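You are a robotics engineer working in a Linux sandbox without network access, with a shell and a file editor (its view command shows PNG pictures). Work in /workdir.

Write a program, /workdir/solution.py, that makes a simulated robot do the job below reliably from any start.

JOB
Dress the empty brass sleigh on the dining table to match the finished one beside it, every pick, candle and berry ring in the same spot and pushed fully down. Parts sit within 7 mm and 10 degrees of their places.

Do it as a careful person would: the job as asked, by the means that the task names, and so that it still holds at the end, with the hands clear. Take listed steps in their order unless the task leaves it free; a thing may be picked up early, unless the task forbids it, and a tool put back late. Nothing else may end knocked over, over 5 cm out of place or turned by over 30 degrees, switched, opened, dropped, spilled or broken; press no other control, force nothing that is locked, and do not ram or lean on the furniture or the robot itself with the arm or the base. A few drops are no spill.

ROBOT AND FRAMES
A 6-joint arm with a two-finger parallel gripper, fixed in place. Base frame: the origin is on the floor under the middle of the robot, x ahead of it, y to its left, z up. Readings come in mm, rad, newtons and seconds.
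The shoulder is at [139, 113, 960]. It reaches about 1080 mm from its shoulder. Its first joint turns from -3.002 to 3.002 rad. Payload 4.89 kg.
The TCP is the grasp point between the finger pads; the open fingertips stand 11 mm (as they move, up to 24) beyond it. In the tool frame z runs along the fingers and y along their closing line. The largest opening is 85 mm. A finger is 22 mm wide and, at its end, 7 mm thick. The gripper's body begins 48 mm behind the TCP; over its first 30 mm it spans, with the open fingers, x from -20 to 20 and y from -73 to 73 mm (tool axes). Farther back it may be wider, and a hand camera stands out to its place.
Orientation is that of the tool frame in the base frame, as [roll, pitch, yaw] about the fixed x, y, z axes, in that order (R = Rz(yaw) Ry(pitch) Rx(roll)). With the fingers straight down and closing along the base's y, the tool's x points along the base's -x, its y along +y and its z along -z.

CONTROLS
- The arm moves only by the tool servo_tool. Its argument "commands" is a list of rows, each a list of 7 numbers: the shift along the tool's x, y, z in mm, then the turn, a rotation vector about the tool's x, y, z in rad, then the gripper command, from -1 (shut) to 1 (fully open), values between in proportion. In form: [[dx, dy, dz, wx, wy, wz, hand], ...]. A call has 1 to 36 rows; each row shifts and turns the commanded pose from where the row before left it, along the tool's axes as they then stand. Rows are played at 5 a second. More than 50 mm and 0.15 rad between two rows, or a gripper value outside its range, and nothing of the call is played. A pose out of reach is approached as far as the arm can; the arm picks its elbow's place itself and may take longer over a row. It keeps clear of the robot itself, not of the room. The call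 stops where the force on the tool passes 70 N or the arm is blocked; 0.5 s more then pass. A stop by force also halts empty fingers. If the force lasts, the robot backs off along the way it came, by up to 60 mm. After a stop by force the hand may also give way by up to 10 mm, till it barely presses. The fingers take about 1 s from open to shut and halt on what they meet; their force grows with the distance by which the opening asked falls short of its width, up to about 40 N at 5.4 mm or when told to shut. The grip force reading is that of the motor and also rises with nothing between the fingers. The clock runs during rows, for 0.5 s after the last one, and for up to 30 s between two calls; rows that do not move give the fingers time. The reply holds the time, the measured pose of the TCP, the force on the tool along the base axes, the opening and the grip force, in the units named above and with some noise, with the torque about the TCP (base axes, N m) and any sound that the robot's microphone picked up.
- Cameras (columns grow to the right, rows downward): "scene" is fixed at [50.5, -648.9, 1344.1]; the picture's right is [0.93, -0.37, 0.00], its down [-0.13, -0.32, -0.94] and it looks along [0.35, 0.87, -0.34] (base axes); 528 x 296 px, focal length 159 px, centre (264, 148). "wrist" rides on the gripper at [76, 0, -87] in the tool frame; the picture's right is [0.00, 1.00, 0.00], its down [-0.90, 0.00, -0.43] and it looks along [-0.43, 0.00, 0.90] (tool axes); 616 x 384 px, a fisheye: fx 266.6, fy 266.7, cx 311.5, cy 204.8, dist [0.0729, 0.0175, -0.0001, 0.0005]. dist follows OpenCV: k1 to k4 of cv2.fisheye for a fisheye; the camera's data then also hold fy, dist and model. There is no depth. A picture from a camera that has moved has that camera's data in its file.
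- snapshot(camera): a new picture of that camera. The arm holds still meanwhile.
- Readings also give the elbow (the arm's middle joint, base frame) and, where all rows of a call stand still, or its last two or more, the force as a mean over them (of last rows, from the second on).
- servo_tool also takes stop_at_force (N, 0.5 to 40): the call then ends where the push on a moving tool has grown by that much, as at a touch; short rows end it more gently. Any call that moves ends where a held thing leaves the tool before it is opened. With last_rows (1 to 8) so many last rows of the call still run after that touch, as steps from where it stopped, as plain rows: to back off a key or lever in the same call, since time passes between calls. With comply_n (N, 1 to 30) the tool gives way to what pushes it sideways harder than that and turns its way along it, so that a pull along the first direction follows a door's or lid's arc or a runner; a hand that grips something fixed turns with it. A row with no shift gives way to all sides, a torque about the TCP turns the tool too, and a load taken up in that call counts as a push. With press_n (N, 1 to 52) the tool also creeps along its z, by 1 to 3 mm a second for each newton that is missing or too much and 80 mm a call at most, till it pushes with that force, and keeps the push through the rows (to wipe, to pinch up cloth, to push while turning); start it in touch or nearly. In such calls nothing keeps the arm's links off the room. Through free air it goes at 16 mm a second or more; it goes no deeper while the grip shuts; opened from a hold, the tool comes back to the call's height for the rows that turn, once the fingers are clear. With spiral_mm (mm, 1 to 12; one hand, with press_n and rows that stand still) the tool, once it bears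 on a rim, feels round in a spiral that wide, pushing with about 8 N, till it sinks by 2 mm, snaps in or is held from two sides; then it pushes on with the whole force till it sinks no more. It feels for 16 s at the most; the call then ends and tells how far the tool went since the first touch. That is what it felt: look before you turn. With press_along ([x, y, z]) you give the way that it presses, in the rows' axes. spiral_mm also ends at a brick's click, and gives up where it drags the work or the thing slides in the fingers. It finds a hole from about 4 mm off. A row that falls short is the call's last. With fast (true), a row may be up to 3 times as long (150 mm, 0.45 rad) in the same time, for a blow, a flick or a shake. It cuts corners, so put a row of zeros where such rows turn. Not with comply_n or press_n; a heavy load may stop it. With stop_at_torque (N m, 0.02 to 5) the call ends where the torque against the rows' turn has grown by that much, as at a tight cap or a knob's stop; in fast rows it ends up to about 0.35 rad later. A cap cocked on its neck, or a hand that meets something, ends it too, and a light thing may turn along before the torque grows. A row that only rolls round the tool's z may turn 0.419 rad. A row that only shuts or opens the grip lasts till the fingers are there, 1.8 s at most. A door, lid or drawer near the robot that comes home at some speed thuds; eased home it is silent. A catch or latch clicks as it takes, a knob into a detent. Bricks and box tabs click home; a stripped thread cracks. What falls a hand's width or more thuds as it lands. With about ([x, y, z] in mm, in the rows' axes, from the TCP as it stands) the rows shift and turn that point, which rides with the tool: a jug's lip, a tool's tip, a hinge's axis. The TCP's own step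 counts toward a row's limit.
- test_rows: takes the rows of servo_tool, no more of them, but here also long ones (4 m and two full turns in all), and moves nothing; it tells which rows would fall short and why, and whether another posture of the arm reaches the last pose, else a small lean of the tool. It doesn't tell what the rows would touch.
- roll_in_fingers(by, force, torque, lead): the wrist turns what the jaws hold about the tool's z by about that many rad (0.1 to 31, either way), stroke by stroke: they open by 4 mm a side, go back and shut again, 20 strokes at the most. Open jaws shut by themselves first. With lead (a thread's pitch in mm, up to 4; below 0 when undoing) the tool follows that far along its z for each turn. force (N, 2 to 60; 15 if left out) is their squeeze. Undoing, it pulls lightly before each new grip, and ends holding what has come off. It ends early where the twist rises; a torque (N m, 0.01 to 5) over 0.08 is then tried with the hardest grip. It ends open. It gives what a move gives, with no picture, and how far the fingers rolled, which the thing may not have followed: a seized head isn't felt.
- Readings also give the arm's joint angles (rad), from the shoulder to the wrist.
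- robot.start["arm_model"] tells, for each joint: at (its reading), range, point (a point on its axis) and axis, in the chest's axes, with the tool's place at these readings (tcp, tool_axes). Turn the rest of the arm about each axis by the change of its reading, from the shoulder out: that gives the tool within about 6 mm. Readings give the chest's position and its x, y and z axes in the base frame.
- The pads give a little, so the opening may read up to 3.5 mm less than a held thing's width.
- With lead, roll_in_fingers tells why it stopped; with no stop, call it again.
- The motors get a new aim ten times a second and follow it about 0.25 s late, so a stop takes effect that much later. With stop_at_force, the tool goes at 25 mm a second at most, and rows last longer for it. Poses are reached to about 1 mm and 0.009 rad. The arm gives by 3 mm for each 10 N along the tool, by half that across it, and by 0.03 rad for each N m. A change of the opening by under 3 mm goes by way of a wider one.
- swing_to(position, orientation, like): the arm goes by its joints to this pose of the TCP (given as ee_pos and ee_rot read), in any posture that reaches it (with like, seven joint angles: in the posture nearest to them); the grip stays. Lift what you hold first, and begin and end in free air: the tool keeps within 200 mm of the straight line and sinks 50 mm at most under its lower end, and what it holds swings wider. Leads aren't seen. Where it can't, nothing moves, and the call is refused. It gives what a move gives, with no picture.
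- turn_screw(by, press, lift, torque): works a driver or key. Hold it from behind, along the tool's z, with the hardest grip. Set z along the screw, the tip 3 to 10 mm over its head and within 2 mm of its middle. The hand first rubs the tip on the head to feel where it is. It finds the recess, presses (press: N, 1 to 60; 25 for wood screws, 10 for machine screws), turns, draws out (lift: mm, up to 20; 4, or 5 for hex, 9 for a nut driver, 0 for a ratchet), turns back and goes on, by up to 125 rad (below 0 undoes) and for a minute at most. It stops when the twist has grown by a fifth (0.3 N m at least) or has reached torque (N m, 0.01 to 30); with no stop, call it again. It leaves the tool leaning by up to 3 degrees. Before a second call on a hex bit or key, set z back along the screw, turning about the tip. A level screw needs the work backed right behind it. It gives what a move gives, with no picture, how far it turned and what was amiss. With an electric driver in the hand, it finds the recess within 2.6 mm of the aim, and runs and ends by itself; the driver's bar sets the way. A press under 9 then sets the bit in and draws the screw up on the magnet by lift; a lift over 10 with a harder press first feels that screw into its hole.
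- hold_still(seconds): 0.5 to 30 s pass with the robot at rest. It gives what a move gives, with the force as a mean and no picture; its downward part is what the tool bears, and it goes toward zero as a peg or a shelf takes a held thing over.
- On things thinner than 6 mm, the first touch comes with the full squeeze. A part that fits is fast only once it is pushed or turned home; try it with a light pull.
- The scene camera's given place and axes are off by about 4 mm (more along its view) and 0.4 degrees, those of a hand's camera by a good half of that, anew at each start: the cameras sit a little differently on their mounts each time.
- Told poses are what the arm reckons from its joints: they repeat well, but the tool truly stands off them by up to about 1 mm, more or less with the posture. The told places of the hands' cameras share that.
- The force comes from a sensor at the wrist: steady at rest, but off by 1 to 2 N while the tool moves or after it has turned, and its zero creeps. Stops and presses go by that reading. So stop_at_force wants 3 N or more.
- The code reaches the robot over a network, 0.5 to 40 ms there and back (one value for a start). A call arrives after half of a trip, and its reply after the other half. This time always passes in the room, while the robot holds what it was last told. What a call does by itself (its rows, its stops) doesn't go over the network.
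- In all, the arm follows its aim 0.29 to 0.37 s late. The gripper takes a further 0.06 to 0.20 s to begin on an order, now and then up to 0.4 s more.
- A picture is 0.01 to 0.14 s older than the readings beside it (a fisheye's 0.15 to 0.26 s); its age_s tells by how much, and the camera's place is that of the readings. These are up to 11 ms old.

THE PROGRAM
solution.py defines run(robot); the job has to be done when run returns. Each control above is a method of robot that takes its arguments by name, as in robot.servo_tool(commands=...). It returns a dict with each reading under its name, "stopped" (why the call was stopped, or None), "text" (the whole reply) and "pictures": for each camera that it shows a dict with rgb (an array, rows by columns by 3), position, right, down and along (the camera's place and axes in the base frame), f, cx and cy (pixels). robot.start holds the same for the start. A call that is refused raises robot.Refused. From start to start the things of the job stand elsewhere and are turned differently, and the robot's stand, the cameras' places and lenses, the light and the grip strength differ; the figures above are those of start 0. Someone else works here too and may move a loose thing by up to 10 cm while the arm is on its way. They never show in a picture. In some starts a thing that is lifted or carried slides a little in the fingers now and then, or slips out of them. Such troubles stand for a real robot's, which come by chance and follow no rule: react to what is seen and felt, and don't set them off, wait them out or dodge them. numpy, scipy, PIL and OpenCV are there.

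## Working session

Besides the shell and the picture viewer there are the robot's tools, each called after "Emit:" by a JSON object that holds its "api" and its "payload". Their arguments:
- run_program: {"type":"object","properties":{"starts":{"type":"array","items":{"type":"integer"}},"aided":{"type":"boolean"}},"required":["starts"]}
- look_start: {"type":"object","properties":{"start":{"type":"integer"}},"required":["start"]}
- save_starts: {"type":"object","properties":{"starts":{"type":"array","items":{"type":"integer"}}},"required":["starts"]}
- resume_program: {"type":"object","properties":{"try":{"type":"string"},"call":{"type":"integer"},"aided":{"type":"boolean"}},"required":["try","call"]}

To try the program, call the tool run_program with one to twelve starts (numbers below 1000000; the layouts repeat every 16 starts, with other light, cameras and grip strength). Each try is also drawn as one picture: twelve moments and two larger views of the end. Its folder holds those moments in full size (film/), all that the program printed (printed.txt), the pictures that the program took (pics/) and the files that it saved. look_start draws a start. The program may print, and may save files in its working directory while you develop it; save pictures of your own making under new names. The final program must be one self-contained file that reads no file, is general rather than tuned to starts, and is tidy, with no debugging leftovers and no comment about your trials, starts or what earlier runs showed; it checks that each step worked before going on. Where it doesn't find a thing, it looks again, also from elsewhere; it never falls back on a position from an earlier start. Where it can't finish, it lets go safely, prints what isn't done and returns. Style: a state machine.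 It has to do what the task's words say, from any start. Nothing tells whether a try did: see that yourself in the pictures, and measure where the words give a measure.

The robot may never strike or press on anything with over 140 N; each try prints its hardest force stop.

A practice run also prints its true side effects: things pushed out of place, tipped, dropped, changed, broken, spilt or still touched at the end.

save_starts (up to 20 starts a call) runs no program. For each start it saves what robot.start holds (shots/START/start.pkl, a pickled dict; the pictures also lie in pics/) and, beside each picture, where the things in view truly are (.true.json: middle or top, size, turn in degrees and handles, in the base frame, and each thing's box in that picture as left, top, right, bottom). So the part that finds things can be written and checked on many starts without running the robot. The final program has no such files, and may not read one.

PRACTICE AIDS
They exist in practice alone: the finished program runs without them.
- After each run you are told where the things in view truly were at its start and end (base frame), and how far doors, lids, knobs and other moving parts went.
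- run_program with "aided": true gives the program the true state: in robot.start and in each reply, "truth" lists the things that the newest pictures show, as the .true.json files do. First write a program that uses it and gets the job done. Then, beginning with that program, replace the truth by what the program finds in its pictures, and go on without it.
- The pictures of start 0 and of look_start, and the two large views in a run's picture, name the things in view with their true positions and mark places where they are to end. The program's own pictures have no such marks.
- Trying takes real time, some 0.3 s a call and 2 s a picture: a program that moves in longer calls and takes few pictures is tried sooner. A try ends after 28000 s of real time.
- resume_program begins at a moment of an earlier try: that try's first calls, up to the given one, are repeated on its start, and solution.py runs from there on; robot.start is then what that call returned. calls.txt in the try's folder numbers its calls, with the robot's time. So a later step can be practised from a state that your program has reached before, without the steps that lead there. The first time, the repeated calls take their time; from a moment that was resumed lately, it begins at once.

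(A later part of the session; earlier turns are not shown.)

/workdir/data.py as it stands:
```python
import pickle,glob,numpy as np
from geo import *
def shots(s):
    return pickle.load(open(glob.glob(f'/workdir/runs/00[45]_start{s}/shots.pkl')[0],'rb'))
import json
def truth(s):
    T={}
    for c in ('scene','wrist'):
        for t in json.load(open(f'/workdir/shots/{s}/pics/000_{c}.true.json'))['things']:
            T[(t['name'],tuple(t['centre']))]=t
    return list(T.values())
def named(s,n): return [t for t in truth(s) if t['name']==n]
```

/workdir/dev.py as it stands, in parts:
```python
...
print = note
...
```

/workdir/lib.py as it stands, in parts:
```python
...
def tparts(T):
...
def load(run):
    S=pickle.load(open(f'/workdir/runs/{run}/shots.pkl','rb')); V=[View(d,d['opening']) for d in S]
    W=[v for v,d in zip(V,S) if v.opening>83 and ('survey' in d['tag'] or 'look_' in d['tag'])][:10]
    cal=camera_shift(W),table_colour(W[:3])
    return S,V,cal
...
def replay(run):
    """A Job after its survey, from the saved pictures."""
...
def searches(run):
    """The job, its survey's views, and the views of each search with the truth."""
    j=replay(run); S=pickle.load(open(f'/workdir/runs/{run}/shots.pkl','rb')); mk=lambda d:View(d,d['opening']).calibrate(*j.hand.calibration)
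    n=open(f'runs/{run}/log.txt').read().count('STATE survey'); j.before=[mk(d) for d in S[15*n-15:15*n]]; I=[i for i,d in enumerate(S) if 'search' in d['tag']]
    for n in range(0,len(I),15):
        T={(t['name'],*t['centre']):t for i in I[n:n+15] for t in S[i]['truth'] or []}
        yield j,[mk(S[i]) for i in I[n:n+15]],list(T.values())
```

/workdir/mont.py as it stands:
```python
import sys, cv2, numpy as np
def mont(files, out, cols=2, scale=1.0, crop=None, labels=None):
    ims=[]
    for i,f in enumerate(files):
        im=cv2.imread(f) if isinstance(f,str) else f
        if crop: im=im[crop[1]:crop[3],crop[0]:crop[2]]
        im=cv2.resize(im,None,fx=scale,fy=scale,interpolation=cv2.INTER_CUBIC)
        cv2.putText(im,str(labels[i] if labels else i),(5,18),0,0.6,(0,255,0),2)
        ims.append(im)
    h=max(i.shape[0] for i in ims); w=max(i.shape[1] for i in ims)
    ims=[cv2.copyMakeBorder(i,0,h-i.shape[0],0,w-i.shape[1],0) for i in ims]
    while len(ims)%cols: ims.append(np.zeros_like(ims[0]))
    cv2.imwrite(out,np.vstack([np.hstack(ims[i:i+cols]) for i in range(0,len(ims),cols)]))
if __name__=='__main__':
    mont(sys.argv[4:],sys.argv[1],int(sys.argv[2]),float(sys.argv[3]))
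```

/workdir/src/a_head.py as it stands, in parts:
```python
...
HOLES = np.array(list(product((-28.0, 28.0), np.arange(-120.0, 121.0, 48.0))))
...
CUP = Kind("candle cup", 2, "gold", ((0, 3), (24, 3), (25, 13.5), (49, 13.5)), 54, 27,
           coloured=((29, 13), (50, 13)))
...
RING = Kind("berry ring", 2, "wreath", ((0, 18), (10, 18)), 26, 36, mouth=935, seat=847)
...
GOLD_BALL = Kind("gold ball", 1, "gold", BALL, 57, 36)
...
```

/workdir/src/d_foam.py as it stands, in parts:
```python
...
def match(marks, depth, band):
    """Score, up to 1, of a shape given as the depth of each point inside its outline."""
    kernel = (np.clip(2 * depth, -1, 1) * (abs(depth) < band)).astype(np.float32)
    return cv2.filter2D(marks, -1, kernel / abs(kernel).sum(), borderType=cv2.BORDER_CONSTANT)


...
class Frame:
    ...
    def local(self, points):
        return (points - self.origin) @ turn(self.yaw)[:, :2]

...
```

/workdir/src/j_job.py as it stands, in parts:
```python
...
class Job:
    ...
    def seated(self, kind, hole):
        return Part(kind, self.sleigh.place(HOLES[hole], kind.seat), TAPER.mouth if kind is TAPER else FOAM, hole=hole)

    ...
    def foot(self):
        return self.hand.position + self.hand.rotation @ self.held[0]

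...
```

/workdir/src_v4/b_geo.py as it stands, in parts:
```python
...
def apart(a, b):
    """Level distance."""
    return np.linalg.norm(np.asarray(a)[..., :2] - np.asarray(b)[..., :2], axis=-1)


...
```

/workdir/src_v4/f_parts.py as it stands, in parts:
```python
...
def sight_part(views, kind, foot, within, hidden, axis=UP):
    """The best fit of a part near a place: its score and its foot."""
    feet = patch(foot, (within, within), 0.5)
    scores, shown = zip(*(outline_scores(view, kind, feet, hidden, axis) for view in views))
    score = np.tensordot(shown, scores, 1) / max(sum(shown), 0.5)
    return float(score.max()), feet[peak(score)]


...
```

```bash
cd /workdir && cat src/g_fallen.py src/h_grasp.py; cat dev.py x3.py x7.py lib.py
```

```text
# ---------------------------------------------------------------- seeing a fallen part

def height_map(blocks):
    """A function that gives the top of the blocks, or of the table, under points."""
    corner, tops = np.array([400, -1100]), np.full((800, 1600), TABLE, np.float32)
    for row in blocks:
        reach = int(row[3] + np.hypot(*row[4:6])) + 1
        points = patch(at(row, 0).round(), (reach, reach), 1).reshape(-1, 3)
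        cells = np.clip(points[level_gaps(points, row[None])[:, 0] < 0, :2] - corner, 0, np.array(tops.shape) - 1)
        np.maximum.at(tops, tuple(cells.astype(int).T), row[2])
    return lambda points: cv2.remap(tops, np.float32(points[..., 1::-1] - corner[::-1]), None,
                                    cv2.INTER_NEAREST, borderValue=TABLE)


def mark_new(view, old, kind, ground, taken):
    """The view, with the head and the stem of a part that an older view from there lacks as its colours.

    Its "ground" becomes the height at which each line of sight meets something known.
    The parts that were taken since the older view are left out of account.
    """
    rays = view.rays()
    sights = view.origin + 300 * rays
    now, then = (np.log(cv2.GaussianBlur(rgb, (0, 0), 0.7) + 10)
                 for rgb in (np.float32(view.rgb), old.sample(sights)))
    changed = ramp(np.ptp(now - then, axis=-1) + 0.4 * abs(np.mean(now - then, axis=-1)), 0.08, 0.22)
    free = view.colours["free"] * (rays @ view.axes[2] > 0.45)
    for part in taken:
        for level, radius in zip(*part.kind.slices()):
            centre = part.foot + level * part.axis
            size = view.focal[0] * (radius + 3) / np.linalg.norm(centre - view.origin)
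            cv2.circle(free, view.project(centre).round().astype(int).tolist(), round(size), 0, -1)
    slopes, meets = rays / np.minimum(rays[..., 2:], -0.1), np.full(free.shape, TABLE, np.float32)
    for z in np.arange(TABLE + 3, 900, 4):
        meets[ground(view.origin + slopes * (z - view.origin[2])) > z] = z
    # Brass mirrors whatever is near it, so a change in it means little.
    free *= 1 - 0.85 * cv2.dilate(old.sample(sights, old.colours["gold"]), np.ones((5, 5)))
    head = changed * view.colours[kind.colour]
    if other := {REINDEER: "silver", POINSETTIA: "wreath"}.get(kind):
        head += changed * view.colours[other] * (1 - old.sample(sights, old.colours[other]))
    head = np.maximum(head, binary_fill_holes(cv2.morphologyEx(head, cv2.MORPH_CLOSE, disc(5)) > 0.5))
    head = cv2.morphologyEx(head, cv2.MORPH_OPEN, disc(9))
    thin = cv2.morphologyEx(abs(now - then).max(axis=-1), cv2.MORPH_TOPHAT, disc(13))
    stem = ramp(thin, 0.06, 0.2) * (1 - cv2.dilate(head, disc(3))) * (1 - view.colours["silver"])
    marked = copy(view)
    marked.colours = {"head": head * free, "stem": stem * free, "free": free, "ground": meets}
    return marked


def axis_frame(heading, pitch):
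    """A rotation whose z points toward a heading and so far above the level."""
    return turn(heading) @ Rotation.from_euler("y", 90 - pitch, degrees=True).as_matrix()


def overlap(view, kind, rims):
    """The pixels of a part, given as its rims, that a view bears out, less those that it speaks against."""
    pixels = view.project(rims)
    low = np.clip(pixels.min(axis=(0, 1)).astype(int), 0, np.array(view.rgb.shape[1::-1]) - 1)
    window = tuple(slice(a, max(a, int(b)) + 2) for a, b in zip(low[::-1], pixels.max(axis=(0, 1))[::-1]))
    head, stem, free, ground = (view.colours[name][window] for name in ("head", "stem", "free", "ground"))
    tops = np.zeros((2, *free.shape), np.float32)
    fine = ((pixels - low) * 16).astype(np.int32)
    for i, (_, radius) in enumerate(kind.outline[1:]):
        cv2.fillConvexPoly(tops[int(radius == 3)], cv2.convexHull(np.concatenate(fine[i:i + 2])),
                           rims[i:i + 2, :, 2].mean() + radius / 2, shift=4)
    on_head, on_stem = tops > ground - 3
    return (head - 0.35 * free)[on_head].sum() + 2 * (stem - 0.25 * free)[on_stem & ~on_head].sum()


def fit_fallen(views, kind, ground, spot):
    """The best fit of a part whose head is near a spot: its score and the Part."""
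    form = REINDEER_BODY if kind is REINDEER else kind
    levels, radii = np.array(form.outline).T
    around = np.radians(np.arange(0, 360, 30))
    shape = np.dstack([np.outer(radii, np.cos(around)), np.outer(radii, np.sin(around)),
                       np.outer(levels - form.waist, np.ones(12))])
    area = 2 * np.trapezoid(radii, levels) * sum((v.focal[0] / np.linalg.norm(v.origin - spot)) ** 2 for v in views)

    def rims_at(pose):
        return pose[:3] + shape @ axis_frame(*pose[3:]).T

    def misfit(pose):
        rims = rims_at(pose)
        sunk = np.clip(ground(rims) - rims[..., 2], 0, 4).mean() + max(TABLE - rims[..., 2].min(), 0)
        return 0.02 * sunk - sum(overlap(view, form, rims) for view in views) / area

    guesses = []
    for guess in sorted((np.r_[spot, heading, pitch] for pitch in range(-80, 81, 20)
                         for heading in np.arange(0, 360, 15 / np.cos(np.radians(pitch)))), key=misfit):
        if all(axis_frame(*guess[3:])[:, 2] @ axis_frame(*other[3:])[:, 2] < 0.8 for other in guesses):
            guesses.append(guess)

    def polish(guess):
        options = {"initial_simplex": guess + 8 * np.eye(6, 5), "xatol": 0.3, "fatol": 1e-3}
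        return minimize(misfit, guess, method="Nelder-Mead", options=options).x

    best = min(map(polish, guesses[:6]), key=misfit)
    best = min(map(polish, (best, best * (1, 1, 1, 1, -1) + (0, 0, 0, 180, 0))), key=misfit)
    score = -misfit(best)
    if kind is RING:
        # A ring shows its tilt badly, but one that is this low lies flat.
        flat = best[2] - np.median(ground(rims_at(best))) < 10
        best[4] = 90 if flat else best[4]
    gap = np.min(rims_at(best)[..., 2] - ground(rims_at(best)))
    best[2] -= gap if abs(gap) < 7 else 0
    axis = axis_frame(*best[3:])[:, 2]
    axis *= -1 if kind is RING and axis[2] < 0 else 1
    return score, Part(kind, best[:3] - form.waist * axis, axis=axis, fallen=True)


def find_fallen(views, kind, ground, sleigh):
    """The part of a kind that lies anywhere in views from mark_new, or None."""
    grid = patch(at(sleigh.origin + (-70, 30, 0), 0), (170, 510), 5)
    cells = np.array([grid + z * UP for z in np.arange(TABLE, 900, 5)])
    shares = np.array([seen_share(views, "head", layer, 3) * (layer[..., 2] > ground(layer)) for layer in cells])
    shares, fits = gaussian_filter(shares, 1.3), [(0.18, None)]
    while shares.max() > 0.25 and len(fits) < 4:
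        blobs, _ = label(shares > 0.7 * shares.max())
        blob = cells[blobs == blobs[peak(shares)]]
        spot = blob.mean(axis=0)
        best_placed = sorted(views, key=lambda v: -v.sample(blob[None, :999], v.colours["head"]).sum()
                             / np.linalg.norm(v.origin - spot))
        fits.append(fit_fallen(best_placed[:6], kind, ground, spot))
        shares[:, apart(grid, spot) < 40] = 0
    return max(fits, key=lambda fit: fit[0])[1]


# ---------------------------------------------------------------- handling a fallen part

# Points of a pad that may come to bear on the part, in the tool frame, the firmest hold first.
CONTACTS = np.array([(0, 0, 8), (0, 0, 14), (0, 0, 19), (-8, 0, 20), (8, 0, 20)])
RUN_UP = 40.0  # the last of the way to a part, which the hand goes along its fingers


@dataclass
class Grasp:
    pose: tuple
    contact: np.ndarray
    tilt: float  # between the fingers and the part's axis
    final: bool  # whether the part can go into the sleigh in this hold


def arm_room(balls, pose, blocks):
    """The clearance of hand and wrist, where the arm can take a pose and keeps off the chairs to its left."""
    position, rotation = pose
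    if rotation[2, 2] > -0.46 or not (in_reach(*pose) and in_reach(position + 100 * UP, rotation)):
        return -np.inf
    joints = np.array(posture(*pose)[:2])
    if joints[0, 1] > max(0, position[1] - 20) and joints[0, 0] < position[0] - 70:
        return -np.inf
    arm = np.c_[(joints - position) @ rotation, (55, 60)]
    return min(clearance(arm, pose, blocks), clearance(balls, pose, near(blocks, position - 90 * rotation[:, 2], 150)))


def grasps(part, blocks, whim):
    """The ways in which there is room to take a part as it lies, the best first, or shuffled by whim."""
    kind, balls = part.kind, hand_balls(part.kind.width + 14)
    upright = axis_frame(bearing(part.axis), np.degrees(np.arcsin(part.axis[2])))
    levels = {kind.hold} | {h for h in kind.waist + np.arange(-50, 51, 25)
                            if np.interp(h, *zip(*kind.outline), left=0, right=0) > 8}
    # Only a pick or candle that lies flat on the table is seen well enough to go straight in.
    plain = kind is not RING and max(part.foot[2], part.head[2] - kind.width / 2) < TABLE + 12
    tilts = (5, 15, 30, 45, 60, 75, 90) if kind is RING else (35, 45, 60, 75, 90, 105, 120, 135)
    ranked = []
    for tilt, flip in product(tilts, (0, 180)):
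        options = []
        for spin, level, (rank, contact) in product(range(0, 360, 15), levels, enumerate(CONTACTS)):
            rotation = upright @ turn(spin) @ attitude(0, tilt) @ turn(flip)
            position = part.foot + level * part.axis - rotation @ contact
            if all((room := arm_room(balls, (position - back * rotation[:, 2], rotation), blocks)) > 0.5
                   for back in (RUN_UP, 0)):
                final = plain and tilt <= 45 and not flip and level == kind.hold
                merit = min(room, 4) + 4 * final - 0.2 * rank - 3 * abs(rotation[2, 1]) - 2 * rotation[2, 2]
                options.append((merit + whim * np.random.rand(), Grasp((position, rotation), contact, tilt, final)))
        ranked += sorted(options, key=lambda option: option[0])[-1:]
    return [grasp for _, grasp in sorted(ranked, key=lambda option: -option[0])]


def resting_pose(kind, held, spots, blocks, edge):
    """The pose at which the hand lays what it holds on the table with the most room, or None.

    A ring is laid flat, anything else on its side and so that the hand can get at its head.
    """
    across = np.cross((0, 1, 0), held[1])
    across /= np.linalg.norm(across)
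    own = np.array([across, np.cross(held[1], across), held[1]])
    hand, body = hand_balls(kind.width + 14), part_balls(kind, *held)
    best, choice = -np.inf, None
    for pitch, heading, spin in product((90, 72, 55) if kind is RING else (10,), range(0, 360, 10), (0, 180)):
        rotation = axis_frame(heading, pitch) @ turn(spin) @ own
        centres = body[:, :3] @ rotation.T
        bottom = np.min(centres[:, 2] - body[:, 3] * np.cos(np.radians(pitch)))
        fall = max(bottom - np.min(hand[:, :3] @ rotation[2]), 0)
        again = attitude(0, 30) if kind is RING else axis_frame(heading, 5) @ attitude(0, 45)
        for spot in spots if fall < 15 else ():
            pose = spot - at(centres.mean(axis=0), bottom - fall), rotation
            room, around = arm_room(hand, pose, blocks), clearance(body, pose, np.vstack([blocks, edge]))
            if room > 2 and around > 5:
                head = pose[0] + rotation @ (held[0] + kind.hold * held[1])
                later = arm_room(hand, (at(head - 10 * again[:, 2], TABLE + 28), again), blocks)
                merit = min(room, 8) + min(around, 30) / 3 + np.clip(later, -9, 15) - fall / 3 + pitch / 4
                if merit > best:
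                    best, choice = merit, pose
    return choice




# ======== development overlay
import pickle, sys, builtins
LOG = open('log.txt', 'w')
def note(*a): builtins.print(*[np.round(x, 2).tolist() if isinstance(x, np.ndarray) else round(x, 2) if isinstance(x, float) else x for x in a], file=LOG, flush=True)
print = note
class Logged:
    SKIP = ('t','ee_pos','ee_rot','wrist_force','wrist_torque','opening','grip_force','joint angles','elbow','chest position','chest axes',"joints allow a turn about the tool's z of")
    def __init__(s, robot):
        s.robot = robot; s.start = robot.start; s.Refused = robot.Refused; s.shots = []; s.n = 0; s.truth = robot.start.get('truth'); s.last = robot.start
    def who(s):
        f = sys._getframe(2); names = []
        while f and f.f_code.co_name != 'run':
            if f.f_code.co_name not in ('play', 'move', 'look', '<listcomp>', 'call'): names.append(f.f_code.co_name)
            f = f.f_back
        return '<'.join(names[:2])
    def __getattr__(s, name):
        def call(**k):
            r = getattr(s.robot, name)(**k); s.n += 1
            if name == 'test_rows': note('  #', s.n, r['text']); return r
            extra = [l for l in r['text'].split('\n') if l.split(':')[0] not in s.SKIP]
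            note('  #', s.n, s.who(), 't', r['t'], r['ee_pos'], r['ee_rot'], 'F', r['wrist_force'], 'T', r['wrist_torque'], 'w', r['opening'], r['grip_force'], r['stopped'] or '', extra or ''); s.last = r
            return r
        return call
    def snapshot(s, camera):
        r = s.robot.snapshot(camera=camera); s.n += 1; d = dict(r['pictures'][camera]); s.truth = r.get('truth')
        d.update(tag=s.who(), truth=s.truth, opening=s.last['opening'], call=s.n); note('  pic', len(s.shots), d['tag']); s.shots.append(d)
        return r
    def things(s, name): return [t for t in s.truth if t['name'] == name]
    def save(s): pickle.dump(s.shots, open('shots.pkl', 'wb'))
def _wrap(name, fmt):
    f = globals()[name]
    def g(*a, **k):
        r = f(*a, **k); who = sys._getframe(1).f_code.co_name
        m = fmt(who, a, r)
        if m: note(name, who, *m)
        return r
    globals()[name] = g
_wrap('sight_part', lambda w, a, r: w in ('locate', 'verify', 'shows', 'take', 'see_foot') and (a[1].name, r[0], r[1], 'off', apart(r[1], a[2])))
_wrap('find_tip', lambda w, a, r: ('exp', a[1], 'hole', a[2], 'seen', r))
_wrap('fit_fallen', lambda w, a, r: (a[1].name, float(r[0]), 'head', r[1].head, 'axis', r[1].axis))
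_wrap('grasps', lambda w, a, r: (len(r), [(g.tilt, g.final) for g in r[:6]], *((r[0].pose[0], r[0].pose[1][:, 2], r[0].pose[1][:, 1], r[0].contact) if r else ())))
_wrap('resting_pose', lambda w, a, r: (None,) if r is None else (r[0], r[1][:, 2], 'axis', r[1] @ a[1][1]))
_wrap('find_rings', lambda w, a, r: (np.array(r),))
_wrap('share_out', lambda w, a, r: ([(p.kind.name, round(s, 2)) for p, s in r],))
class Dev(Job):
    RARE = ('search', 'retrieve', 'lay_down', 'probe', 'straighten', 'dropped', 'follow')
def _state(name):
    def g(s, *a):
        note('STATE', name, s.part and s.part.kind.name, s.hole, 'tries', s.tries, *(('tilt', s.tilt, 'lean', s.lean, 'held', s.held[0]) if s.held and name in ('insert', 'carry', 'release') else ()))
        if name in Dev.RARE: s.events.append(name[:4] + (':' + s.part.kind.name[-5:] if name in ('dropped', 'retrieve') else ''))
        if name == 'insert' and s.tries: s.misses += 1
        if name == 'retrieve' and s.hand.robot.truth:
            T = {t['name'] + str(np.round(t['centre'], -1)): t for d in s.hand.robot.shots[-15:] for t in d['truth'] if np.linalg.norm(t['centre'] - s.part.head) < 60 and t.get('tilt', 0) > 5}
            note('TRUE', [(t['name'], t['centre'], t['tilt']) for t in T.values()], 'fit', s.part.foot + s.part.axis * s.part.kind.outline[-1][0] / 2, np.degrees(np.arccos(s.part.axis[2])))
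        return getattr(Job, name)(s, *a)
    setattr(Dev, name, g)
for _n in 'survey search locate retrieve lay_down twist grasp carry follow align straighten insert probe release verify dropped inspect'.split(): _state(_n)
def run(robot):
    r=Logged(robot); j=Dev(r); j.events=[]; j.misses=0; j.setup() if hasattr(j,'setup') else 0
    try: j.run(); builtins.print('done',[(k.name,h) for k,h in j.undone()],' '.join(j.events),'misses',j.misses,'t',r.last['t'])
    except Exception as e:
        import traceback; note(traceback.format_exc()); builtins.print('FAILED',repr(e),j.part and j.part.kind.name,len(j.undone()),j.events)
    r.save()
# let go of some parts somewhere on their way
RNG=np.random.default_rng()
def _setup(s):
    s.todo=list(RNG.choice(['berry spike','fir','reindeer','cone','blue ball','gold ball','poinsettia','berry ring','taper','candle cup'],NDROP,replace=False)); note('TODO',s.todo)
NDROP=3
_carry=Dev.carry
def _drop(s):
    h=s.hand; k=s.part.kind
    if k.name not in s.todo or (k.count==2 and sum(q is k for q,_ in s.undone())==2 and RNG.random()<.5): return _carry(s)
    s.todo.remove(k.name)
    rotation = attitude(s.place_yaw, s.tilt)
    end = s.sleigh.place(HOLES[s.hole], s.hover_height() + 14) - rotation @ s.held[0], rotation
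    balls=np.vstack([hand_balls(h.opening), part_balls(k,*s.held)])
    poses=[h.pose]+route(balls,h.pose,end,s.obstacles(s.part))
    fine=[p for a,b in zip(poses,poses[1:]) for p in path(a,b,30,.12)[1:]]
    n=RNG.integers(0,len(fine)-1); rows=[]; now=h.pose
    for i,p in enumerate(fine[:n+1]):
        rows.append([*(now[1].T@(p[0]-now[0])),*Rotation.from_matrix(now[1].T@p[1]).as_rotvec(),-1 if i<n else (k.width+8)/42.5-1]); now=p
    h.reply=h.robot.servo_tool(commands=[[float(x) for x in r] for r in rows]); h.grip(k.width+8)
    note('INJECT',k.name,h.position,n,len(fine)); h.move(h.position+20*UP)
    return s.dropped
Dev.setup=_setup; Dev.carry=_drop
import glob,pickle,json,os
for f in sorted(glob.glob('/workdir/src/*.py')): exec(compile(open(f).read(),f,'exec'))
from data import shots,truth,named
from mont import mont
np.set_printoptions(precision=2,suppress=True,linewidth=200)
NAMES={'candle cup':CUP,'short taper':TAPER,'berry ring':RING,'berry spike':SPIKE,'snowy fir pick':FIR,'reindeer pick':REINDEER,'cone pick':CONE,'ball pick':BLUE_BALL,'poinsettia pick':POINSETTIA}
def tparts(T):
    P=[]
    for t in T:
        if t['name'] in NAMES:
            f=np.array([*t['centre'][:2],t['foot_top_z'][0]],float)
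            if t['name']=='reindeer pick': f[:2]-=2*turn(t['yaw'])[:2,0]
            if abs(f[2]-RACK_FLOOR)<2: f[2]=RACK_FLOOR
            P.append(Part(NAMES[t['name']],f,t['yaw']+90))
    B=[p for p in P if p.kind is BLUE_BALL]
    if len(B)==2: min(B,key=lambda p:p.foot[1]).kind=GOLD_BALL
    return P
def views(S,cal=None):
    V=[View(d,d['opening']) for d in S]; W=[v for v in V if v.opening>83][:cal or 99]
    sh=camera_shift(W); ref=table_colour(W[:3])
    return [v.calibrate(sh,ref) for v in V]
def paint(v):
    C=dict(gold=(0,200,255),blue=(255,0,0),brown=(255,0,255),grey=(120,120,120),white=(255,255,255),wreath=(0,255,0))
    im=sum(v.colours[k][...,None]*np.array(c) for k,c in C.items())+(1-v.colours['free'])[...,None]*(v.rgb[...,::-1]*[.5,.5,1]+[0,0,50])
    return np.clip(im,0,255).astype(np.uint8)[::-1,::-1].copy()
def load(run):
    S=pickle.load(open(f'/workdir/runs/{run}/shots.pkl','rb')); V=[View(d,d['opening']) for d in S]
    W=[v for v,d in zip(V,S) if v.opening>83 and ('survey' in d['tag'] or 'look_' in d['tag'])][:10]
    cal=camera_shift(W),table_colour(W[:3])
    return S,V,cal
def outline(im,v,kind,foot,hidden,col,axis=UP):
    d,c=silhouette(v,kind,foot,axis,hidden); m=cv2.resize(d,None,fx=3,fy=3,interpolation=cv2.INTER_LINEAR)>-0.5
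    cs,_=cv2.findContours(m.astype(np.uint8),cv2.RETR_LIST,cv2.CHAIN_APPROX_NONE); cv2.drawContours(im,cs,-1,col,1,offset=tuple(int(x) for x in c*3))
def big(v,colour=None):
    im=v.rgb[...,::-1] if colour is None else np.dstack([v.colours[colour]*255]*2+[np.maximum(v.colours[colour]*255,(1-v.colours['free'])*120)]).astype(np.uint8)
    return cv2.resize(np.ascontiguousarray(im),None,fx=3,fy=3,interpolation=cv2.INTER_LINEAR)
def cut(im,v,pt,h=(150,200)):
    u=(v.project(pt)*3).astype(int); im=cv2.copyMakeBorder(im,300,300,300,300,0); u+=300
    return im[u[1]-h[1]:u[1]+h[1],u[0]-h[0]:u[0]+h[0]][::-1,::-1].copy()
RUNS={0:'011_start0',1:'011_start1',2:'011_start2',3:'012_start3',4:'011_start4',5:'011_start5',6:'011_start6',7:'012_start7',8:'012_start8',9:'013_start25',10:'013_start10',11:'012_start11',12:'013_start12',13:'013_start13',14:'012_start14',15:'013_start15'}
def replay(run):
    """A Job after its survey, from the saved pictures."""
    import copyreg
    K={k.name:k for k in ORDER}; globals()['kind_named']=kind_named; copyreg.pickle(Kind,lambda k:(kind_named,(k.name,)))
    f=f'/workdir/runs/{run}/job2.pkl'
    class R: start=dict(ee_pos=[0,0,0],ee_rot=[0,0,0],opening=85.1)
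    j=Job(R); KEYS='sleigh model racks card parts stock plan'.split()
    if not os.path.exists(f):
        S=iter(pickle.load(open(f'/workdir/runs/{run}/shots.pkl','rb')))
        j.hand.play=lambda *a,**k: True
        R.snapshot=lambda camera:dict(pictures=dict(wrist=next(S)))
        j.survey()
        pickle.dump(({k:getattr(j,k) for k in KEYS},j.hand.calibration),open(f,'wb'))
    d,j.hand.calibration=pickle.load(open(f,'rb')); j.__dict__.update(d)
    return j
def kind_named(n): return {k.name:k for k in ORDER}[n]
def searches(run):
    """The job, its survey's views, and the views of each search with the truth."""
    j=replay(run); S=pickle.load(open(f'/workdir/runs/{run}/shots.pkl','rb')); mk=lambda d:View(d,d['opening']).calibrate(*j.hand.calibration)
    n=open(f'runs/{run}/log.txt').read().count('STATE survey'); j.before=[mk(d) for d in S[15*n-15:15*n]]; I=[i for i,d in enumerate(S) if 'search' in d['tag']]
    for n in range(0,len(I),15):
        T={(t['name'],*t['centre']):t for i in I[n:n+15] for t in S[i]['truth'] or []}
        yield j,[mk(S[i]) for i in I[n:n+15]],list(T.values())
```

```bash
cd /workdir && cp -r src src_v5 && ls runs | tail -40 && grep -h "sight_part shows" runs/0{16,17,19,20,21,22}*/log.txt | grep -v cup | awk '{for(i=4;i<=NF;i++) if($i ~ /^-?[0-9.]+$/){print $i, $4,$5; break}}' | sort -n | head -50
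```

```text
012_start14
012_start3
012_start7
012_start8
013_start10
013_start12
013_start13
013_start15
013_start25
013_start26
013_start28
013_start40
014_start15
015_start12
016_start15
016_start16
016_start25
017_start15
017_start17
017_start18
017_start19
017_start20
017_start21
017_start22
017_start25
018_start0
019_start1
019_start18
019_start4
020_start0
020_start3
020_start5
021_start1
021_start2
021_start4
021_start6
022_start11
022_start13
022_start7
022_start8
0.08 ring 0.08
0.09 ring 0.09
0.1 0.1 [845.94,
0.12 ring 0.12
0.12 ring 0.12
0.13 ring 0.13
0.13 ring 0.13
0.14 0.14 [863.69,
0.14 ring 0.14
0.15 0.15 [856.99,
0.16 ring 0.16
0.16 ring 0.16
0.16 ring 0.16
0.16 ring 0.16
0.17 ring 0.17
0.17 ring 0.17
0.17 ring 0.17
0.2 ring 0.2
0.2 ring 0.2
0.21 0.21 [817.2,
0.21 0.21 [851.64,
0.21 0.21 [853.64,
0.21 ring 0.21
0.21 ring 0.21
0.21 ring 0.21
0.21 ring 0.21
0.21 ring 0.21
0.22 ring 0.22
0.22 ring 0.22
0.22 ring 0.22
0.22 ring 0.22
0.22 ring 0.22
0.23 ring 0.23
0.24 ring 0.24
0.24 ring 0.24
0.25 0.25 [817.2,
0.25 ball 0.25
0.26 ball 0.26
0.27 ring 0.27
0.27 ring 0.27
0.27 spike 0.27
0.28 spike 0.28
0.31 spike 0.31
0.31 spike 0.31
0.32 spike 0.32
0.33 0.33 [847.53,
0.33 spike 0.33
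0.33 spike 0.33
0.35 0.35 [848.03,
0.35 0.35 [848.99,
```

```bash
cd /workdir && cat lg.sh; grep -v "^  " runs/022_start13/log.txt | grep -n -A14 "STATE retrieve fir" | cut -c1-260 | head -90
```

```text
#!/bin/bash
# lg.sh RUN from-pattern nlines : compact log
awk -v p="$2" '$0~p{f=1} f{print}' runs/$1/log.txt | grep -v "^track\|  pic\|^\[{" | sed -e 's/stopped in row [0-9]*: the force on the tool changed.*/STOP/' -e "s/\['mean force.*\]'\]//" -e 's/ T \[[^]]*\]//' -e 's/\[-\?3\.1[0-9]*, /[/' | cut -c1-${4:-170} | head -$3
254:STATE retrieve fir 6 tries 0
255-TRUE [('snowy fir pick', [861.0, -16.0, 780.0], 90)] fit [860.43, -13.01, 782.24] 77.35
256-grasps retrieve 10 [(90, False), (90, False), (75, False), (75, False), (60, False), (105, False)] [854.32, -23.96, 799.4] [-0.11, -0.19, -0.98] [-0.87, 0.49, 0.0] [0, 0, 14]
257-resting_pose resting_pose [663.0, -456.06, 797.5] [-0.0, -0.17, -0.98] axis [-0.0, -0.98, 0.17]
258-STATE lay_down fir 6 tries 0
259-resting_pose resting_pose [663.02, -455.72, 797.12] [-0.0, -0.17, -0.98] axis [-0.0, -0.98, 0.17]
260-STATE search fir 6 tries 0
261-find_rings add_rings []
262-fit_fallen find_fallen fir 0.0 head [853.75, -369.73, 857.3] axis [-0.72, -0.14, 0.68]
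263-fit_fallen find_fallen blue ball 0.12 head [877.59, -377.62, 842.8] axis [-0.9, -0.19, -0.38]
264-STATE locate fir 6 tries 0
265-sight_part locate fir 0.6 [813.38, 192.15, 765.3] off 1.5
266-STATE grasp fir 6 tries 0
267-sight_part take fir 0.58 [813.38, 192.15, 765.3] off 0.0
268-STATE carry fir 6 tries 0 tilt 30 lean [-0.7, 0.0, 0.0] held [57.49, -0.56, 100.87]
```

```bash
cd /workdir && grep -n "" runs/022_start13/log.txt | awk -F: '/STATE lay_down fir/{f=1} f{print; n++} n>14{exit}' | cut -c1-260; ls runs/022_start13 runs/022_start13/film; python3 - <<'E'
from lib import *
j=replay('022_start13')
print(j.racks[1][0], j.sleigh, j.model)
S=pickle.load(open('runs/022_start13/shots.pkl','rb'))
print([ (t['name'],t['centre'],t.get('size'),t.get('yaw')) for t in S[0]['truth'] if 'table' in t['name'] or 'rail' in t['name'] or 'card' in t['name']])
E
```

```text
886:STATE lay_down fir 6 tries 0
887:resting_pose resting_pose [663.02, -455.72, 797.12] [-0.0, -0.17, -0.98] axis [-0.0, -0.98, 0.17]
888:  # 629 travel<lay_down t 1046.5 [854.7, -23.4, 989.5] [3.138, -0.22, -2.079] F [0.7, -0.3, -0.9] T [0.0, 0.09, -0.03] w 38.3 21.7  
889:  # 630 travel<lay_down t 1050.0 [664.1, -455.9, 991.3] [-3.142, -0.176, -1.565] F [0.1, -0.6, -0.1] T [0.07, 0.02, 0.02] w 38.3 21.8  
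890:  # 631 travel<lay_down t 1057.6 [664.6, -455.2, 827.0] [-3.142, -0.178, -1.567] F [-0.2, -0.6, 1.1] T [0.06, -0.02, 0.0] w 38.3 21.5  ['mean force: [-0.46, -0.33, 0.87]']
891:  # 632 lay_down<g t 1058.6 [664.6, -455.2, 826.6] [-3.142, -0.176, -1.567] F [0.1, 0.3, 0.3] T [-0.02, 0.02, -0.01] w 38.3 21.5 stopped in row 2: the force on the tool changed by as much as was asked; the commanded pose now lies on the row's line, as far 
892:  # 633 grip<let_go t 1060.2 [664.6, -455.2, 826.6] [-3.142, -0.178, -1.567] F [0.0, 0.5, 0.6] T [-0.05, 0.01, 0.0] w 53.6 0.1  ['mean force: [0.23, 0.31, 0.4]']
893:  # 634 let_go<lay_down t 1061.8 [664.1, -454.9, 856.6] [-3.142, -0.176, -1.567] F [0.3, 0.9, -0.8] T [-0.15, 0.04, 0.0] w 53.6 0.1  ['heard: thud']
894:STATE search fir 6 tries 0
895:  # 635 travel<rise t 1063.5 [663.4, -454.5, 1000.2] [-3.142, -0.178, -1.567] F [0.2, 1.0, -0.7] T [-0.13, 0.03, -0.02] w 53.6 0.1  
896:  # 636 travel<rise t 1066.9 [640.0, -455.6, 1000.0] [3.138, 0.26, 3.135] F [0.4, 0.8, -1.1] T [-0.02, 0.01, -0.07] w 53.6 0.0  
897:  # 637 travel<rise t 1068.5 [640.0, -454.1, 1099.7] [-3.14, 0.262, -3.14] F [0.8, 1.0, -1.7] T [-0.05, 0.02, -0.09] w 53.6 0.1  ['mean force: [0.72, 1.06, -1.18]']
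898:  # 638 grip<rise t 1070.3 [640.0, -454.1, 1099.7] [-3.14, 0.262, -3.14] F [0.8, 1.2, -1.5] T [-0.07, 0.04, -0.09] w 85.3 0.0  ['mean force: [0.87, 0.94, -1.42]']
899:  # 639 look_from<search t 1073.7 [641.0, -50.0, 1080.9] [3.136, 0.269, 3.14] F [0.2, 0.6, -1.3] T [0.0, -0.03, -0.07] w 85.3 0.1  ['mean force: [0.4, 1.22, -1.25]']
900:  pic 157 look_from<search
runs/022_start13:
calls.txt
film
film.png
log.txt
pics
printed.txt
shots.pkl
solution.py

runs/022_start13/film:
00_0s.png
01_53s.png
02_132s.png
03_210s.png
04_436s.png
05_664s.png
06_927s.png
07_1142s.png
08_1592s.png
09_1965s.png
10_2543s.png
11_2799s.png
Frame(origin=array([ 687.  , -207.87,  765.3 ]), yaw=np.float64(5.167786319209025)) Frame(origin=array([ 830.09, -241.68,  823.  ]), yaw=np.float64(185.47419412136836)) Frame(origin=array([ 785., -632.,    0.]), yaw=np.float64(-3.0))
[]
```

```bash
cd /workdir && cat > t50.py <<'E'
from lib import *
import sys
res=[]
for run in sys.argv[1:]:
    last=None
    for j,V,T in searches(run): last=j,V,T
    if not last: continue
    j,V,T=last
    j.parts=[]; 
    out=[]
    P=tparts(T)
    for kind,hole in j.plan:
        if kind is CUP: continue
        s=j.seated(kind,hole)
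        pres=any((p.kind.name[-4:]==kind.name[-4:]) and apart(p.foot,s.foot)<12 and abs(p.foot[2]-s.foot[2])<8 for p in P)
        a=[sight_part([v],kind,s.foot,8,s.hidden)[0] for v in V[3:6]]
        b=sight_part(V[3:6],kind,s.foot,8,s.hidden)[0]
        out.append((pres,kind.name,round(max(a),2),round(b,2)))
    print(run,'present',sorted([o[1:] for o in out if o[0]],key=lambda o:o[1])[:4],'absent',[o[1:] for o in out if not o[0]])
E
python3 t50.py 022_start13 022_start7 022_start8 022_start11 021_start1 021_start2 021_start4 021_start6 020_start0 020_start3 020_start5
```

```text
022_start13 present [('reindeer', 0.29, 0.19), ('berry ring', 0.32, 0.28), ('poinsettia', 0.34, 0.24), ('berry ring', 0.37, 0.36)] absent [('blue ball', 0.0, -0.0), ('poinsettia', 0.11, 0.04), ('fir', 0.07, 0.02)]
022_start7 present [('berry ring', 0.29, 0.26), ('reindeer', 0.47, 0.42), ('poinsettia', 0.67, 0.53), ('gold ball', 0.68, 0.62)] absent [('taper', 0.0, 0.0), ('berry ring', 0.0, 0.0)]
022_start8 present [('berry ring', 0.27, 0.24), ('berry ring', 0.3, 0.27), ('berry spike', 0.55, 0.52), ('poinsettia', 0.58, 0.47)] absent [('reindeer', 0.0, 0.0), ('gold ball', 0.0, 0.0)]
022_start11 present [('berry ring', 0.24, 0.22), ('berry spike', 0.53, 0.47), ('berry spike', 0.58, 0.48), ('cone', 0.74, 0.71)] absent [('berry ring', 0.26, 0.24), ('reindeer', 0.0, 0.0), ('gold ball', 0.38, 0.32), ('poinsettia', 0.02, 0.01), ('poinsettia', 0.06, 0.01)]
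021_start1 present [('berry ring', 0.33, 0.31), ('reindeer', 0.47, 0.39), ('berry spike', 0.59, 0.55), ('berry spike', 0.59, 0.53)] absent [('berry ring', 0.31, 0.3), ('fir', 0.22, 0.08)]
021_start2 present [] absent [('taper', 0.74, 0.26), ('taper', 0.45, 0.17), ('berry ring', 0.13, 0.08), ('berry ring', 0.22, 0.16), ('berry spike', 0.36, 0.1), ('berry spike', 0.25, 0.06), ('fir', 0.55, 0.34), ('fir', 0.55, 0.4), ('reindeer', 0.05, -0.01), ('cone', 0.0, 0.0), ('blue ball', 0.29, 0.22), ('gold ball', 0.19, 0.07), ('poinsettia', 0.25, 0.15), ('poinsettia', 0.0, -0.01)]
021_start4 present [('berry ring', 0.3, 0.29), ('reindeer', 0.39, 0.33), ('berry spike', 0.61, 0.57), ('poinsettia', 0.62, 0.56)] absent [('berry ring', 0.32, 0.3), ('poinsettia', 0.06, 0.01)]
021_start6 present [('berry ring', 0.21, 0.19), ('berry ring', 0.27, 0.23), ('reindeer', 0.41, 0.35), ('berry spike', 0.5, 0.47)] absent [('gold ball', 0.06, 0.02)]
020_start0 present [('berry ring', 0.23, 0.21), ('reindeer', 0.47, 0.4), ('poinsettia', 0.54, 0.51), ('poinsettia', 0.56, 0.46)] absent [('taper', 0.0, 0.0), ('berry ring', 0.0, 0.0), ('berry spike', 0.17, 0.07), ('berry spike', 0.12, 0.05), ('fir', 0.01, 0.0), ('fir', 0.0, -0.0), ('gold ball', 0.02, 0.01)]
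020_start3 present [('berry ring', 0.33, 0.31), ('poinsettia', 0.59, 0.55), ('berry spike', 0.61, 0.58), ('berry spike', 0.7, 0.57)] absent [('taper', 0.0, 0.0), ('berry ring', 0.0, 0.0), ('fir', 0.01, 0.0), ('reindeer', 0.0, -0.01), ('blue ball', 0.0, 0.0), ('poinsettia', 0.06, 0.01)]
020_start5 present [('berry ring', 0.29, 0.27), ('reindeer', 0.29, 0.27), ('berry ring', 0.31, 0.28), ('poinsettia', 0.53, 0.42)] absent [('berry spike', 0.11, 0.04), ('fir', 0.01, 0.0), ('cone', 0.0, 0.0)]
```

```bash
cd /workdir && cat > t51.py <<'E'
from lib import *
import sys
for run in sys.argv[1:]:
    for j,V,T in searches(run): pass
    print(run,[(t['name'],np.round(j.sleigh.local(np.array(t['centre'])),1).tolist(),t['foot_top_z'],t.get('tilt')) for t in T if ('ring' in t['name'] or 'ball' in t['name']) and t['centre'][1]>-500])
    print([(k.name,HOLES[h].tolist()) for k,h in j.plan if k in (RING,GOLD_BALL)])
E
python3 t51.py 022_start11 021_start1 021_start4
```

```text
022_start11 [('ball pick', [-28.9, 73.0], [798.0, 866.0], 0), ('ball pick', [-18.1, -77.6], [814.0, 881.0], 118), ('berry ring', [26.3, 72.7], [847.0, 858.0], 0)]
[('berry ring', [28.0, -72.0]), ('berry ring', [28.0, 72.0]), ('gold ball', [-28.0, -72.0])]
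021_start1 [('ball pick', [-27.5, 70.7], [798.0, 866.0], 0), ('ball pick', [-27.3, -72.4], [798.0, 866.0], 0), ('berry ring', [26.7, -72.2], [847.0, 858.0], 0)]
[('berry ring', [28.0, -72.0]), ('berry ring', [28.0, 72.0]), ('gold ball', [-28.0, -72.0])]
021_start4 [('ball pick', [-27.7, 72.5], [797.0, 867.0], 3), ('ball pick', [-29.3, -71.5], [797.0, 867.0], 2), ('berry ring', [26.3, 71.8], [847.0, 858.0], 0)]
[('berry ring', [28.0, -72.0]), ('berry ring', [28.0, 72.0]), ('gold ball', [-28.0, -72.0])]
```

```bash
cd /workdir && for r in runs/01[3-9]*; do echo "$r: $(tail -1 $r/printed.txt | cut -c1-200)"; done; grep -l "leaves\|left the" runs/01[0-9]*/log.txt
```

```text
runs/013_start10: done [] []
runs/013_start12: done [] []
runs/013_start13: done [] []
runs/013_start15: FAILED Abort('dropped') fir 8 []
runs/013_start25: FAILED Abort('dropped') fir 8 []
runs/013_start26: done [] []
runs/013_start28: done [] ['search:berry ring']
runs/013_start40: done [] []
runs/014_start15: berry spike [(135, True, 17.9, [-0.2, 0.2, 0.2]), (120, True, 17.9, [0.2, -0.2, 0.4])]
runs/015_start12: poinsettia [(12, 43.5, -1.0), (12, 43.5, -1.0), (12, 43.5, -1.0), (-3, 44.8, -1.0), (-3, 44.8, -1.0), (0, 44.8, -1.0), (0, 44.8, -1.0)]
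runs/016_start15: done [] ['probe', 'probe', 'probe', 'probe', 'probe', 'probe']
runs/016_start16: done [('berry spike', 8), ('berry spike', 9)] ['probe', 'give_up', 'search:berry spike', 'search:berry spike', 'search:berry spike', 'search:berry spike', 'search:berry spike', 'search:berry spike', '
runs/016_start25: FAILED Abort('dropped') berry ring 12 []
runs/017_start15: done [] []
runs/017_start17: done [] []
runs/017_start18: done [] []
runs/017_start19: done [] []
runs/017_start20: done [] []
runs/017_start21: done [] ['probe', 'probe', 'probe', 'probe', 'probe']
runs/017_start22: done [] ['fetch', 'search:berry ring', 'fetch', 'search:berry ring', 'fetch', 'search:berry ring', 'fetch', 'search:berry ring', 'probe']
runs/017_start25: FAILED Abort('dropped') candle cup 16 []
runs/018_start0: 
runs/019_start1: 
runs/019_start18: 
runs/019_start4: 
runs/013_start15/log.txt
runs/013_start25/log.txt
runs/017_start25/log.txt
```

```bash
cd /workdir && cat > t52.py <<'E'
import glob,re,collections
for f in sorted(glob.glob('runs/02[12]*/log.txt')):
    best={}; seen=collections.defaultdict(list); cur=None
    for l in open(f):
        if l.startswith('STATE search'): best={}
        m=re.match(r'fit_fallen find_fallen ([a-z ]+) (-?[\d.]+) head',l)
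        if m: best[m[1]]=max(best.get(m[1],-9),float(m[2]))
        m=re.match(r'STATE retrieve ([a-z ]+) \d',l)
        if m: cur=m[1]
        if l.startswith('TRUE') and cur in best:
            seen[cur].append(('T' if cur.split()[-1] in l.split('fit')[0] else 'F')+str(best.pop(cur)))
    print(f[5:-8],dict(seen))
E
python3 t52.py
```

```text
021_start1 {'berry spike': ['T0.48', 'T0.47']}
021_start2 {'poinsettia': ['T0.37', 'T0.34']}
021_start4 {'berry ring': ['F0.69']}
021_start6 {'fir': ['T0.2', 'T0.42', 'T0.43', 'T0.44', 'T0.43', 'T0.43', 'T0.46', 'T0.43', 'T0.35']}
022_start11 {'taper': ['T0.59', 'T0.6'], 'reindeer': ['F0.29', 'F0.24', 'F0.36', 'F0.21', 'F0.31', 'F0.34', 'F0.32', 'F0.32'], 'gold ball': ['T0.31', 'T0.27'], 'poinsettia': ['T0.25', 'T0.25']}
022_start13 {'blue ball': ['T0.42', 'T0.3', 'T0.31', 'T0.38'], 'fir': ['T0.38'], 'reindeer': ['F0.37', 'F0.3', 'F0.31', 'F0.32', 'F0.32', 'F0.28', 'F0.36']}
022_start7 {'candle cup': ['T0.39', 'T0.4']}
022_start8 {'berry spike': ['T0.34', 'T0.37', 'T0.48'], 'reindeer': ['F0.6', 'F0.53']}
```

```bash
cd /workdir && grep -n "fit_fallen find_fallen reindeer\|STATE retrieve reindeer\|INJECT" runs/022_start8/log.txt | cut -c1-160 | head -14;  grep -n "fit_fallen find_fallen reindeer" runs/022_start13/log.txt | cut -c1-160 | head -4; cat t42.py; grep -c "STATE search" runs/022_start8/log.txt runs/022_start13/log.txt
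```

```text
308:INJECT berry spike [897.0, -49.9, 1079.5] 7 19
521:INJECT reindeer [788.2, -362.4, 928.4] 2 7
565:fit_fallen find_fallen reindeer 0.03 head [949.75, 112.37, 824.37] axis [-0.56, -0.23, 0.8]
566:fit_fallen find_fallen reindeer 0.06 head [1012.65, 234.83, 784.63] axis [0.61, 0.57, -0.55]
567:fit_fallen find_fallen reindeer 0.09 head [763.14, -57.69, 781.02] axis [0.03, 0.85, -0.53]
607:fit_fallen find_fallen reindeer 0.1 head [996.56, 195.97, 822.54] axis [-0.45, 0.01, -0.89]
608:fit_fallen find_fallen reindeer 0.03 head [931.19, 158.96, 783.25] axis [0.5, 0.31, -0.81]
609:fit_fallen find_fallen reindeer 0.06 head [881.44, 183.34, 771.29] axis [0.36, 0.44, -0.82]
649:fit_fallen find_fallen reindeer 0.11 head [762.77, -74.7, 773.25] axis [-0.02, 0.6, -0.8]
650:fit_fallen find_fallen reindeer -0.01 head [934.44, 160.66, 784.09] axis [0.49, 0.29, -0.82]
651:fit_fallen find_fallen reindeer 0.04 head [1004.65, 226.32, 793.54] axis [0.59, 0.61, -0.53]
690:fit_fallen find_fallen reindeer 0.11 head [760.03, -85.09, 803.7] axis [0.02, -1.0, 0.05]
691:fit_fallen find_fallen reindeer 0.02 head [940.67, 155.23, 771.93] axis [0.51, 0.32, -0.8]
692:fit_fallen find_fallen reindeer 0.03 head [994.05, 207.57, 807.26] axis [0.69, 0.38, -0.61]
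1144:fit_fallen find_fallen reindeer 0.3 head [870.93, -339.1, 862.58] axis [0.16, 0.91, 0.38]
1145:fit_fallen find_fallen reindeer 0.37 head [678.75, -156.43, 787.98] axis [0.21, -0.92, -0.33]
1146:fit_fallen find_fallen reindeer 0.37 head [805.64, 72.38, 814.21] axis [-0.17, -0.91, 0.38]
1203:fit_fallen find_fallen reindeer 0.28 head [871.58, -339.31, 864.6] axis [0.15, 0.9, 0.41]
from lib import *
import sys
run,n,kind=sys.argv[1],int(sys.argv[2]),kind_named(sys.argv[3]); c=np.array(eval(sys.argv[4]),float)
j,V,T=list(searches(run))[n]; j.parts=[]
for k,hole in j.plan:
    s=j.seated(k,hole)
    if any(NAMES.get(t['name']) is (BLUE_BALL if k is GOLD_BALL else k) and apart(t['centre'],s.foot)<6 and t.get('tilt',0)<8 for t in T): j.parts.append(s)
ground, known = height_map(np.array(j.fixtures())), j.stock + j.parts + j.pattern()
M=[mark_new(a,b,kind,ground,known) for a,b in zip(V,j.before)]
I=sorted(range(15),key=lambda i:np.linalg.norm(V[i].project(c)-(308,192))+np.linalg.norm(V[i].origin-c))[:6]
ims=[cut(big(V[i]),V[i],c,(110,110)) for i in I]+[cut(big(M[i],'head'),V[i],c,(110,110)) for i in I]
mont(ims,'v/a.png',6,1.0); print([ (t['name'],t['centre'],t['tilt']) for t in T if t.get('tilt',0)>8]); p=find_fallen(M,kind,ground,j.sleigh); print(p and (p.head,p.axis))
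print(fit_fallen([M[i] for i in I],kind,ground,c))
runs/022_start8/log.txt:15
runs/022_start13/log.txt:26
```

```bash
cd /workdir && grep -n "fit_fallen find_fallen reindeer 0.[3-9]\|STATE retrieve reindeer\|^TRUE\|STATE inspect" runs/022_start8/log.txt | cut -c1-200 | head -24; python3 - <<'E'
import re
n=0
for l in open('runs/022_start13/log.txt'):
    if l.startswith('STATE search'): n+=1
    if l.startswith('fit_fallen find_fallen reindeer'): print(n-1,l); break
E
```

```text
353:TRUE [('berry spike', [892.0, 89.0, 797.0], 90)] fit [895.34, 93.38, 791.96] 95.16
357:TRUE [('berry spike', [892.0, 89.0, 797.0], 90)] fit [895.34, 93.38, 791.96] 95.16
361:TRUE [('berry spike', [892.0, 89.0, 797.0], 90)] fit [895.34, 93.38, 791.96] 95.16
365:TRUE [('berry spike', [892.0, 89.0, 797.0], 90)] fit [895.34, 93.38, 791.96] 95.16
405:TRUE [('berry spike', [892.0, 89.0, 797.0], 90)] fit [895.34, 93.38, 791.96] 95.16
409:TRUE [('berry spike', [892.0, 89.0, 797.0], 90)] fit [895.34, 93.38, 791.96] 95.16
413:TRUE [('berry spike', [892.0, 89.0, 797.0], 90)] fit [895.34, 93.38, 791.96] 95.16
417:TRUE [('berry spike', [892.0, 89.0, 797.0], 90)] fit [895.34, 93.38, 791.96] 95.16
421:TRUE [('berry spike', [892.0, 89.0, 797.0], 90)] fit [895.34, 93.38, 791.96] 95.16
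425:TRUE [('berry spike', [892.0, 89.0, 797.0], 90)] fit [895.34, 93.38, 791.96] 95.16
429:TRUE [('berry spike', [892.0, 89.0, 797.0], 90)] fit [895.34, 93.38, 791.96] 95.16
433:TRUE [('berry spike', [892.0, 89.0, 797.0], 90)] fit [895.34, 93.38, 791.96] 95.16
836:fit_fallen find_fallen reindeer 0.6 head [846.95, -148.54, 787.26] axis [0.75, -0.53, 0.39]
879:fit_fallen find_fallen reindeer 0.6 head [846.96, -149.25, 787.32] axis [0.74, -0.54, 0.4]
922:fit_fallen find_fallen reindeer 0.6 head [848.38, -148.6, 787.36] axis [0.75, -0.52, 0.41]
965:fit_fallen find_fallen reindeer 0.6 head [848.38, -147.64, 787.34] axis [0.76, -0.5, 0.41]
1034:STATE inspect poinsettia 5 tries 0
1098:fit_fallen find_fallen reindeer 0.6 head [847.3, -148.8, 787.33] axis [0.74, -0.53, 0.41]
1103:TRUE [('berry spike', [892.0, 89.0, 797.0], 90)] fit [892.61, 90.32, 796.98] 88.03
1168:fit_fallen find_fallen reindeer 0.6 head [847.94, -147.86, 787.9] axis [0.76, -0.51, 0.41]
1173:TRUE [('berry spike', [738.0, -547.0, 769.0], 90)] fit [737.62, -550.95, 769.78] 84.6
1228:STATE retrieve reindeer 0 tries 1
1229:TRUE [('ball pick', [821.0, -133.0, 773.0], 71)] fit [838.49, -141.51, 782.74] 65.6
1287:fit_fallen find_fallen reindeer 0.53 head [822.33, -306.92, 782.03] axis [-0.37, -0.92, 0.15]
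8 fit_fallen find_fallen reindeer 0.3 head [870.93, -339.1, 862.58] axis [0.16, 0.91, 0.38]
```

```bash
cd /workdir && python3 t42.py 022_start13 8 reindeer 678.75,-156.43,788
```

```text
bash:  7404 Killed                     python3 t42.py 022_start13 8 reindeer 678.75,-156.43,788
```

```bash
cd /workdir && sed -i 's/j,V,T=list(searches(run))\[n\]/import itertools; j,V,T=next(itertools.islice(searches(run),n,None))/' t42.py && python3 t42.py 022_start13 8 reindeer 678.75,-156.43,788; free -m
```

```text
[('snowy fir pick', [623.0, -423.0, 20.0], 90), ('ball pick', [894.0, -376.0, 848.0], 119), ('berry ring', [807.0, -318.0, 852.0], 180)]
(array([801.16,  94.43, 810.6 ]), array([-0.6 ,  0.75,  0.26]))
(np.float64(0.3399622254337398), Part(kind=Kind(name='reindeer', count=1, colour='gold', outline=((0, 3), (24, 3), (25, 15), (60, 18), (95, 17)), grip=72, width=35, mouth=821.7, seat=798.0, facing=True, coloured=((0, 3), (24, 3), (25, 14.5), (34, 14.5))), foot=array([673.14, -98.91, 797.54]), hidden=760.0, yaw=0.0, axis=array([-0.03, -0.98,  0.17]), rack=None, hole=None, fallen=True))
               total        used        free      shared  buff/cache   available
Mem:            3984         321        3250          13         636        3663
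Swap:              0           0           0
```

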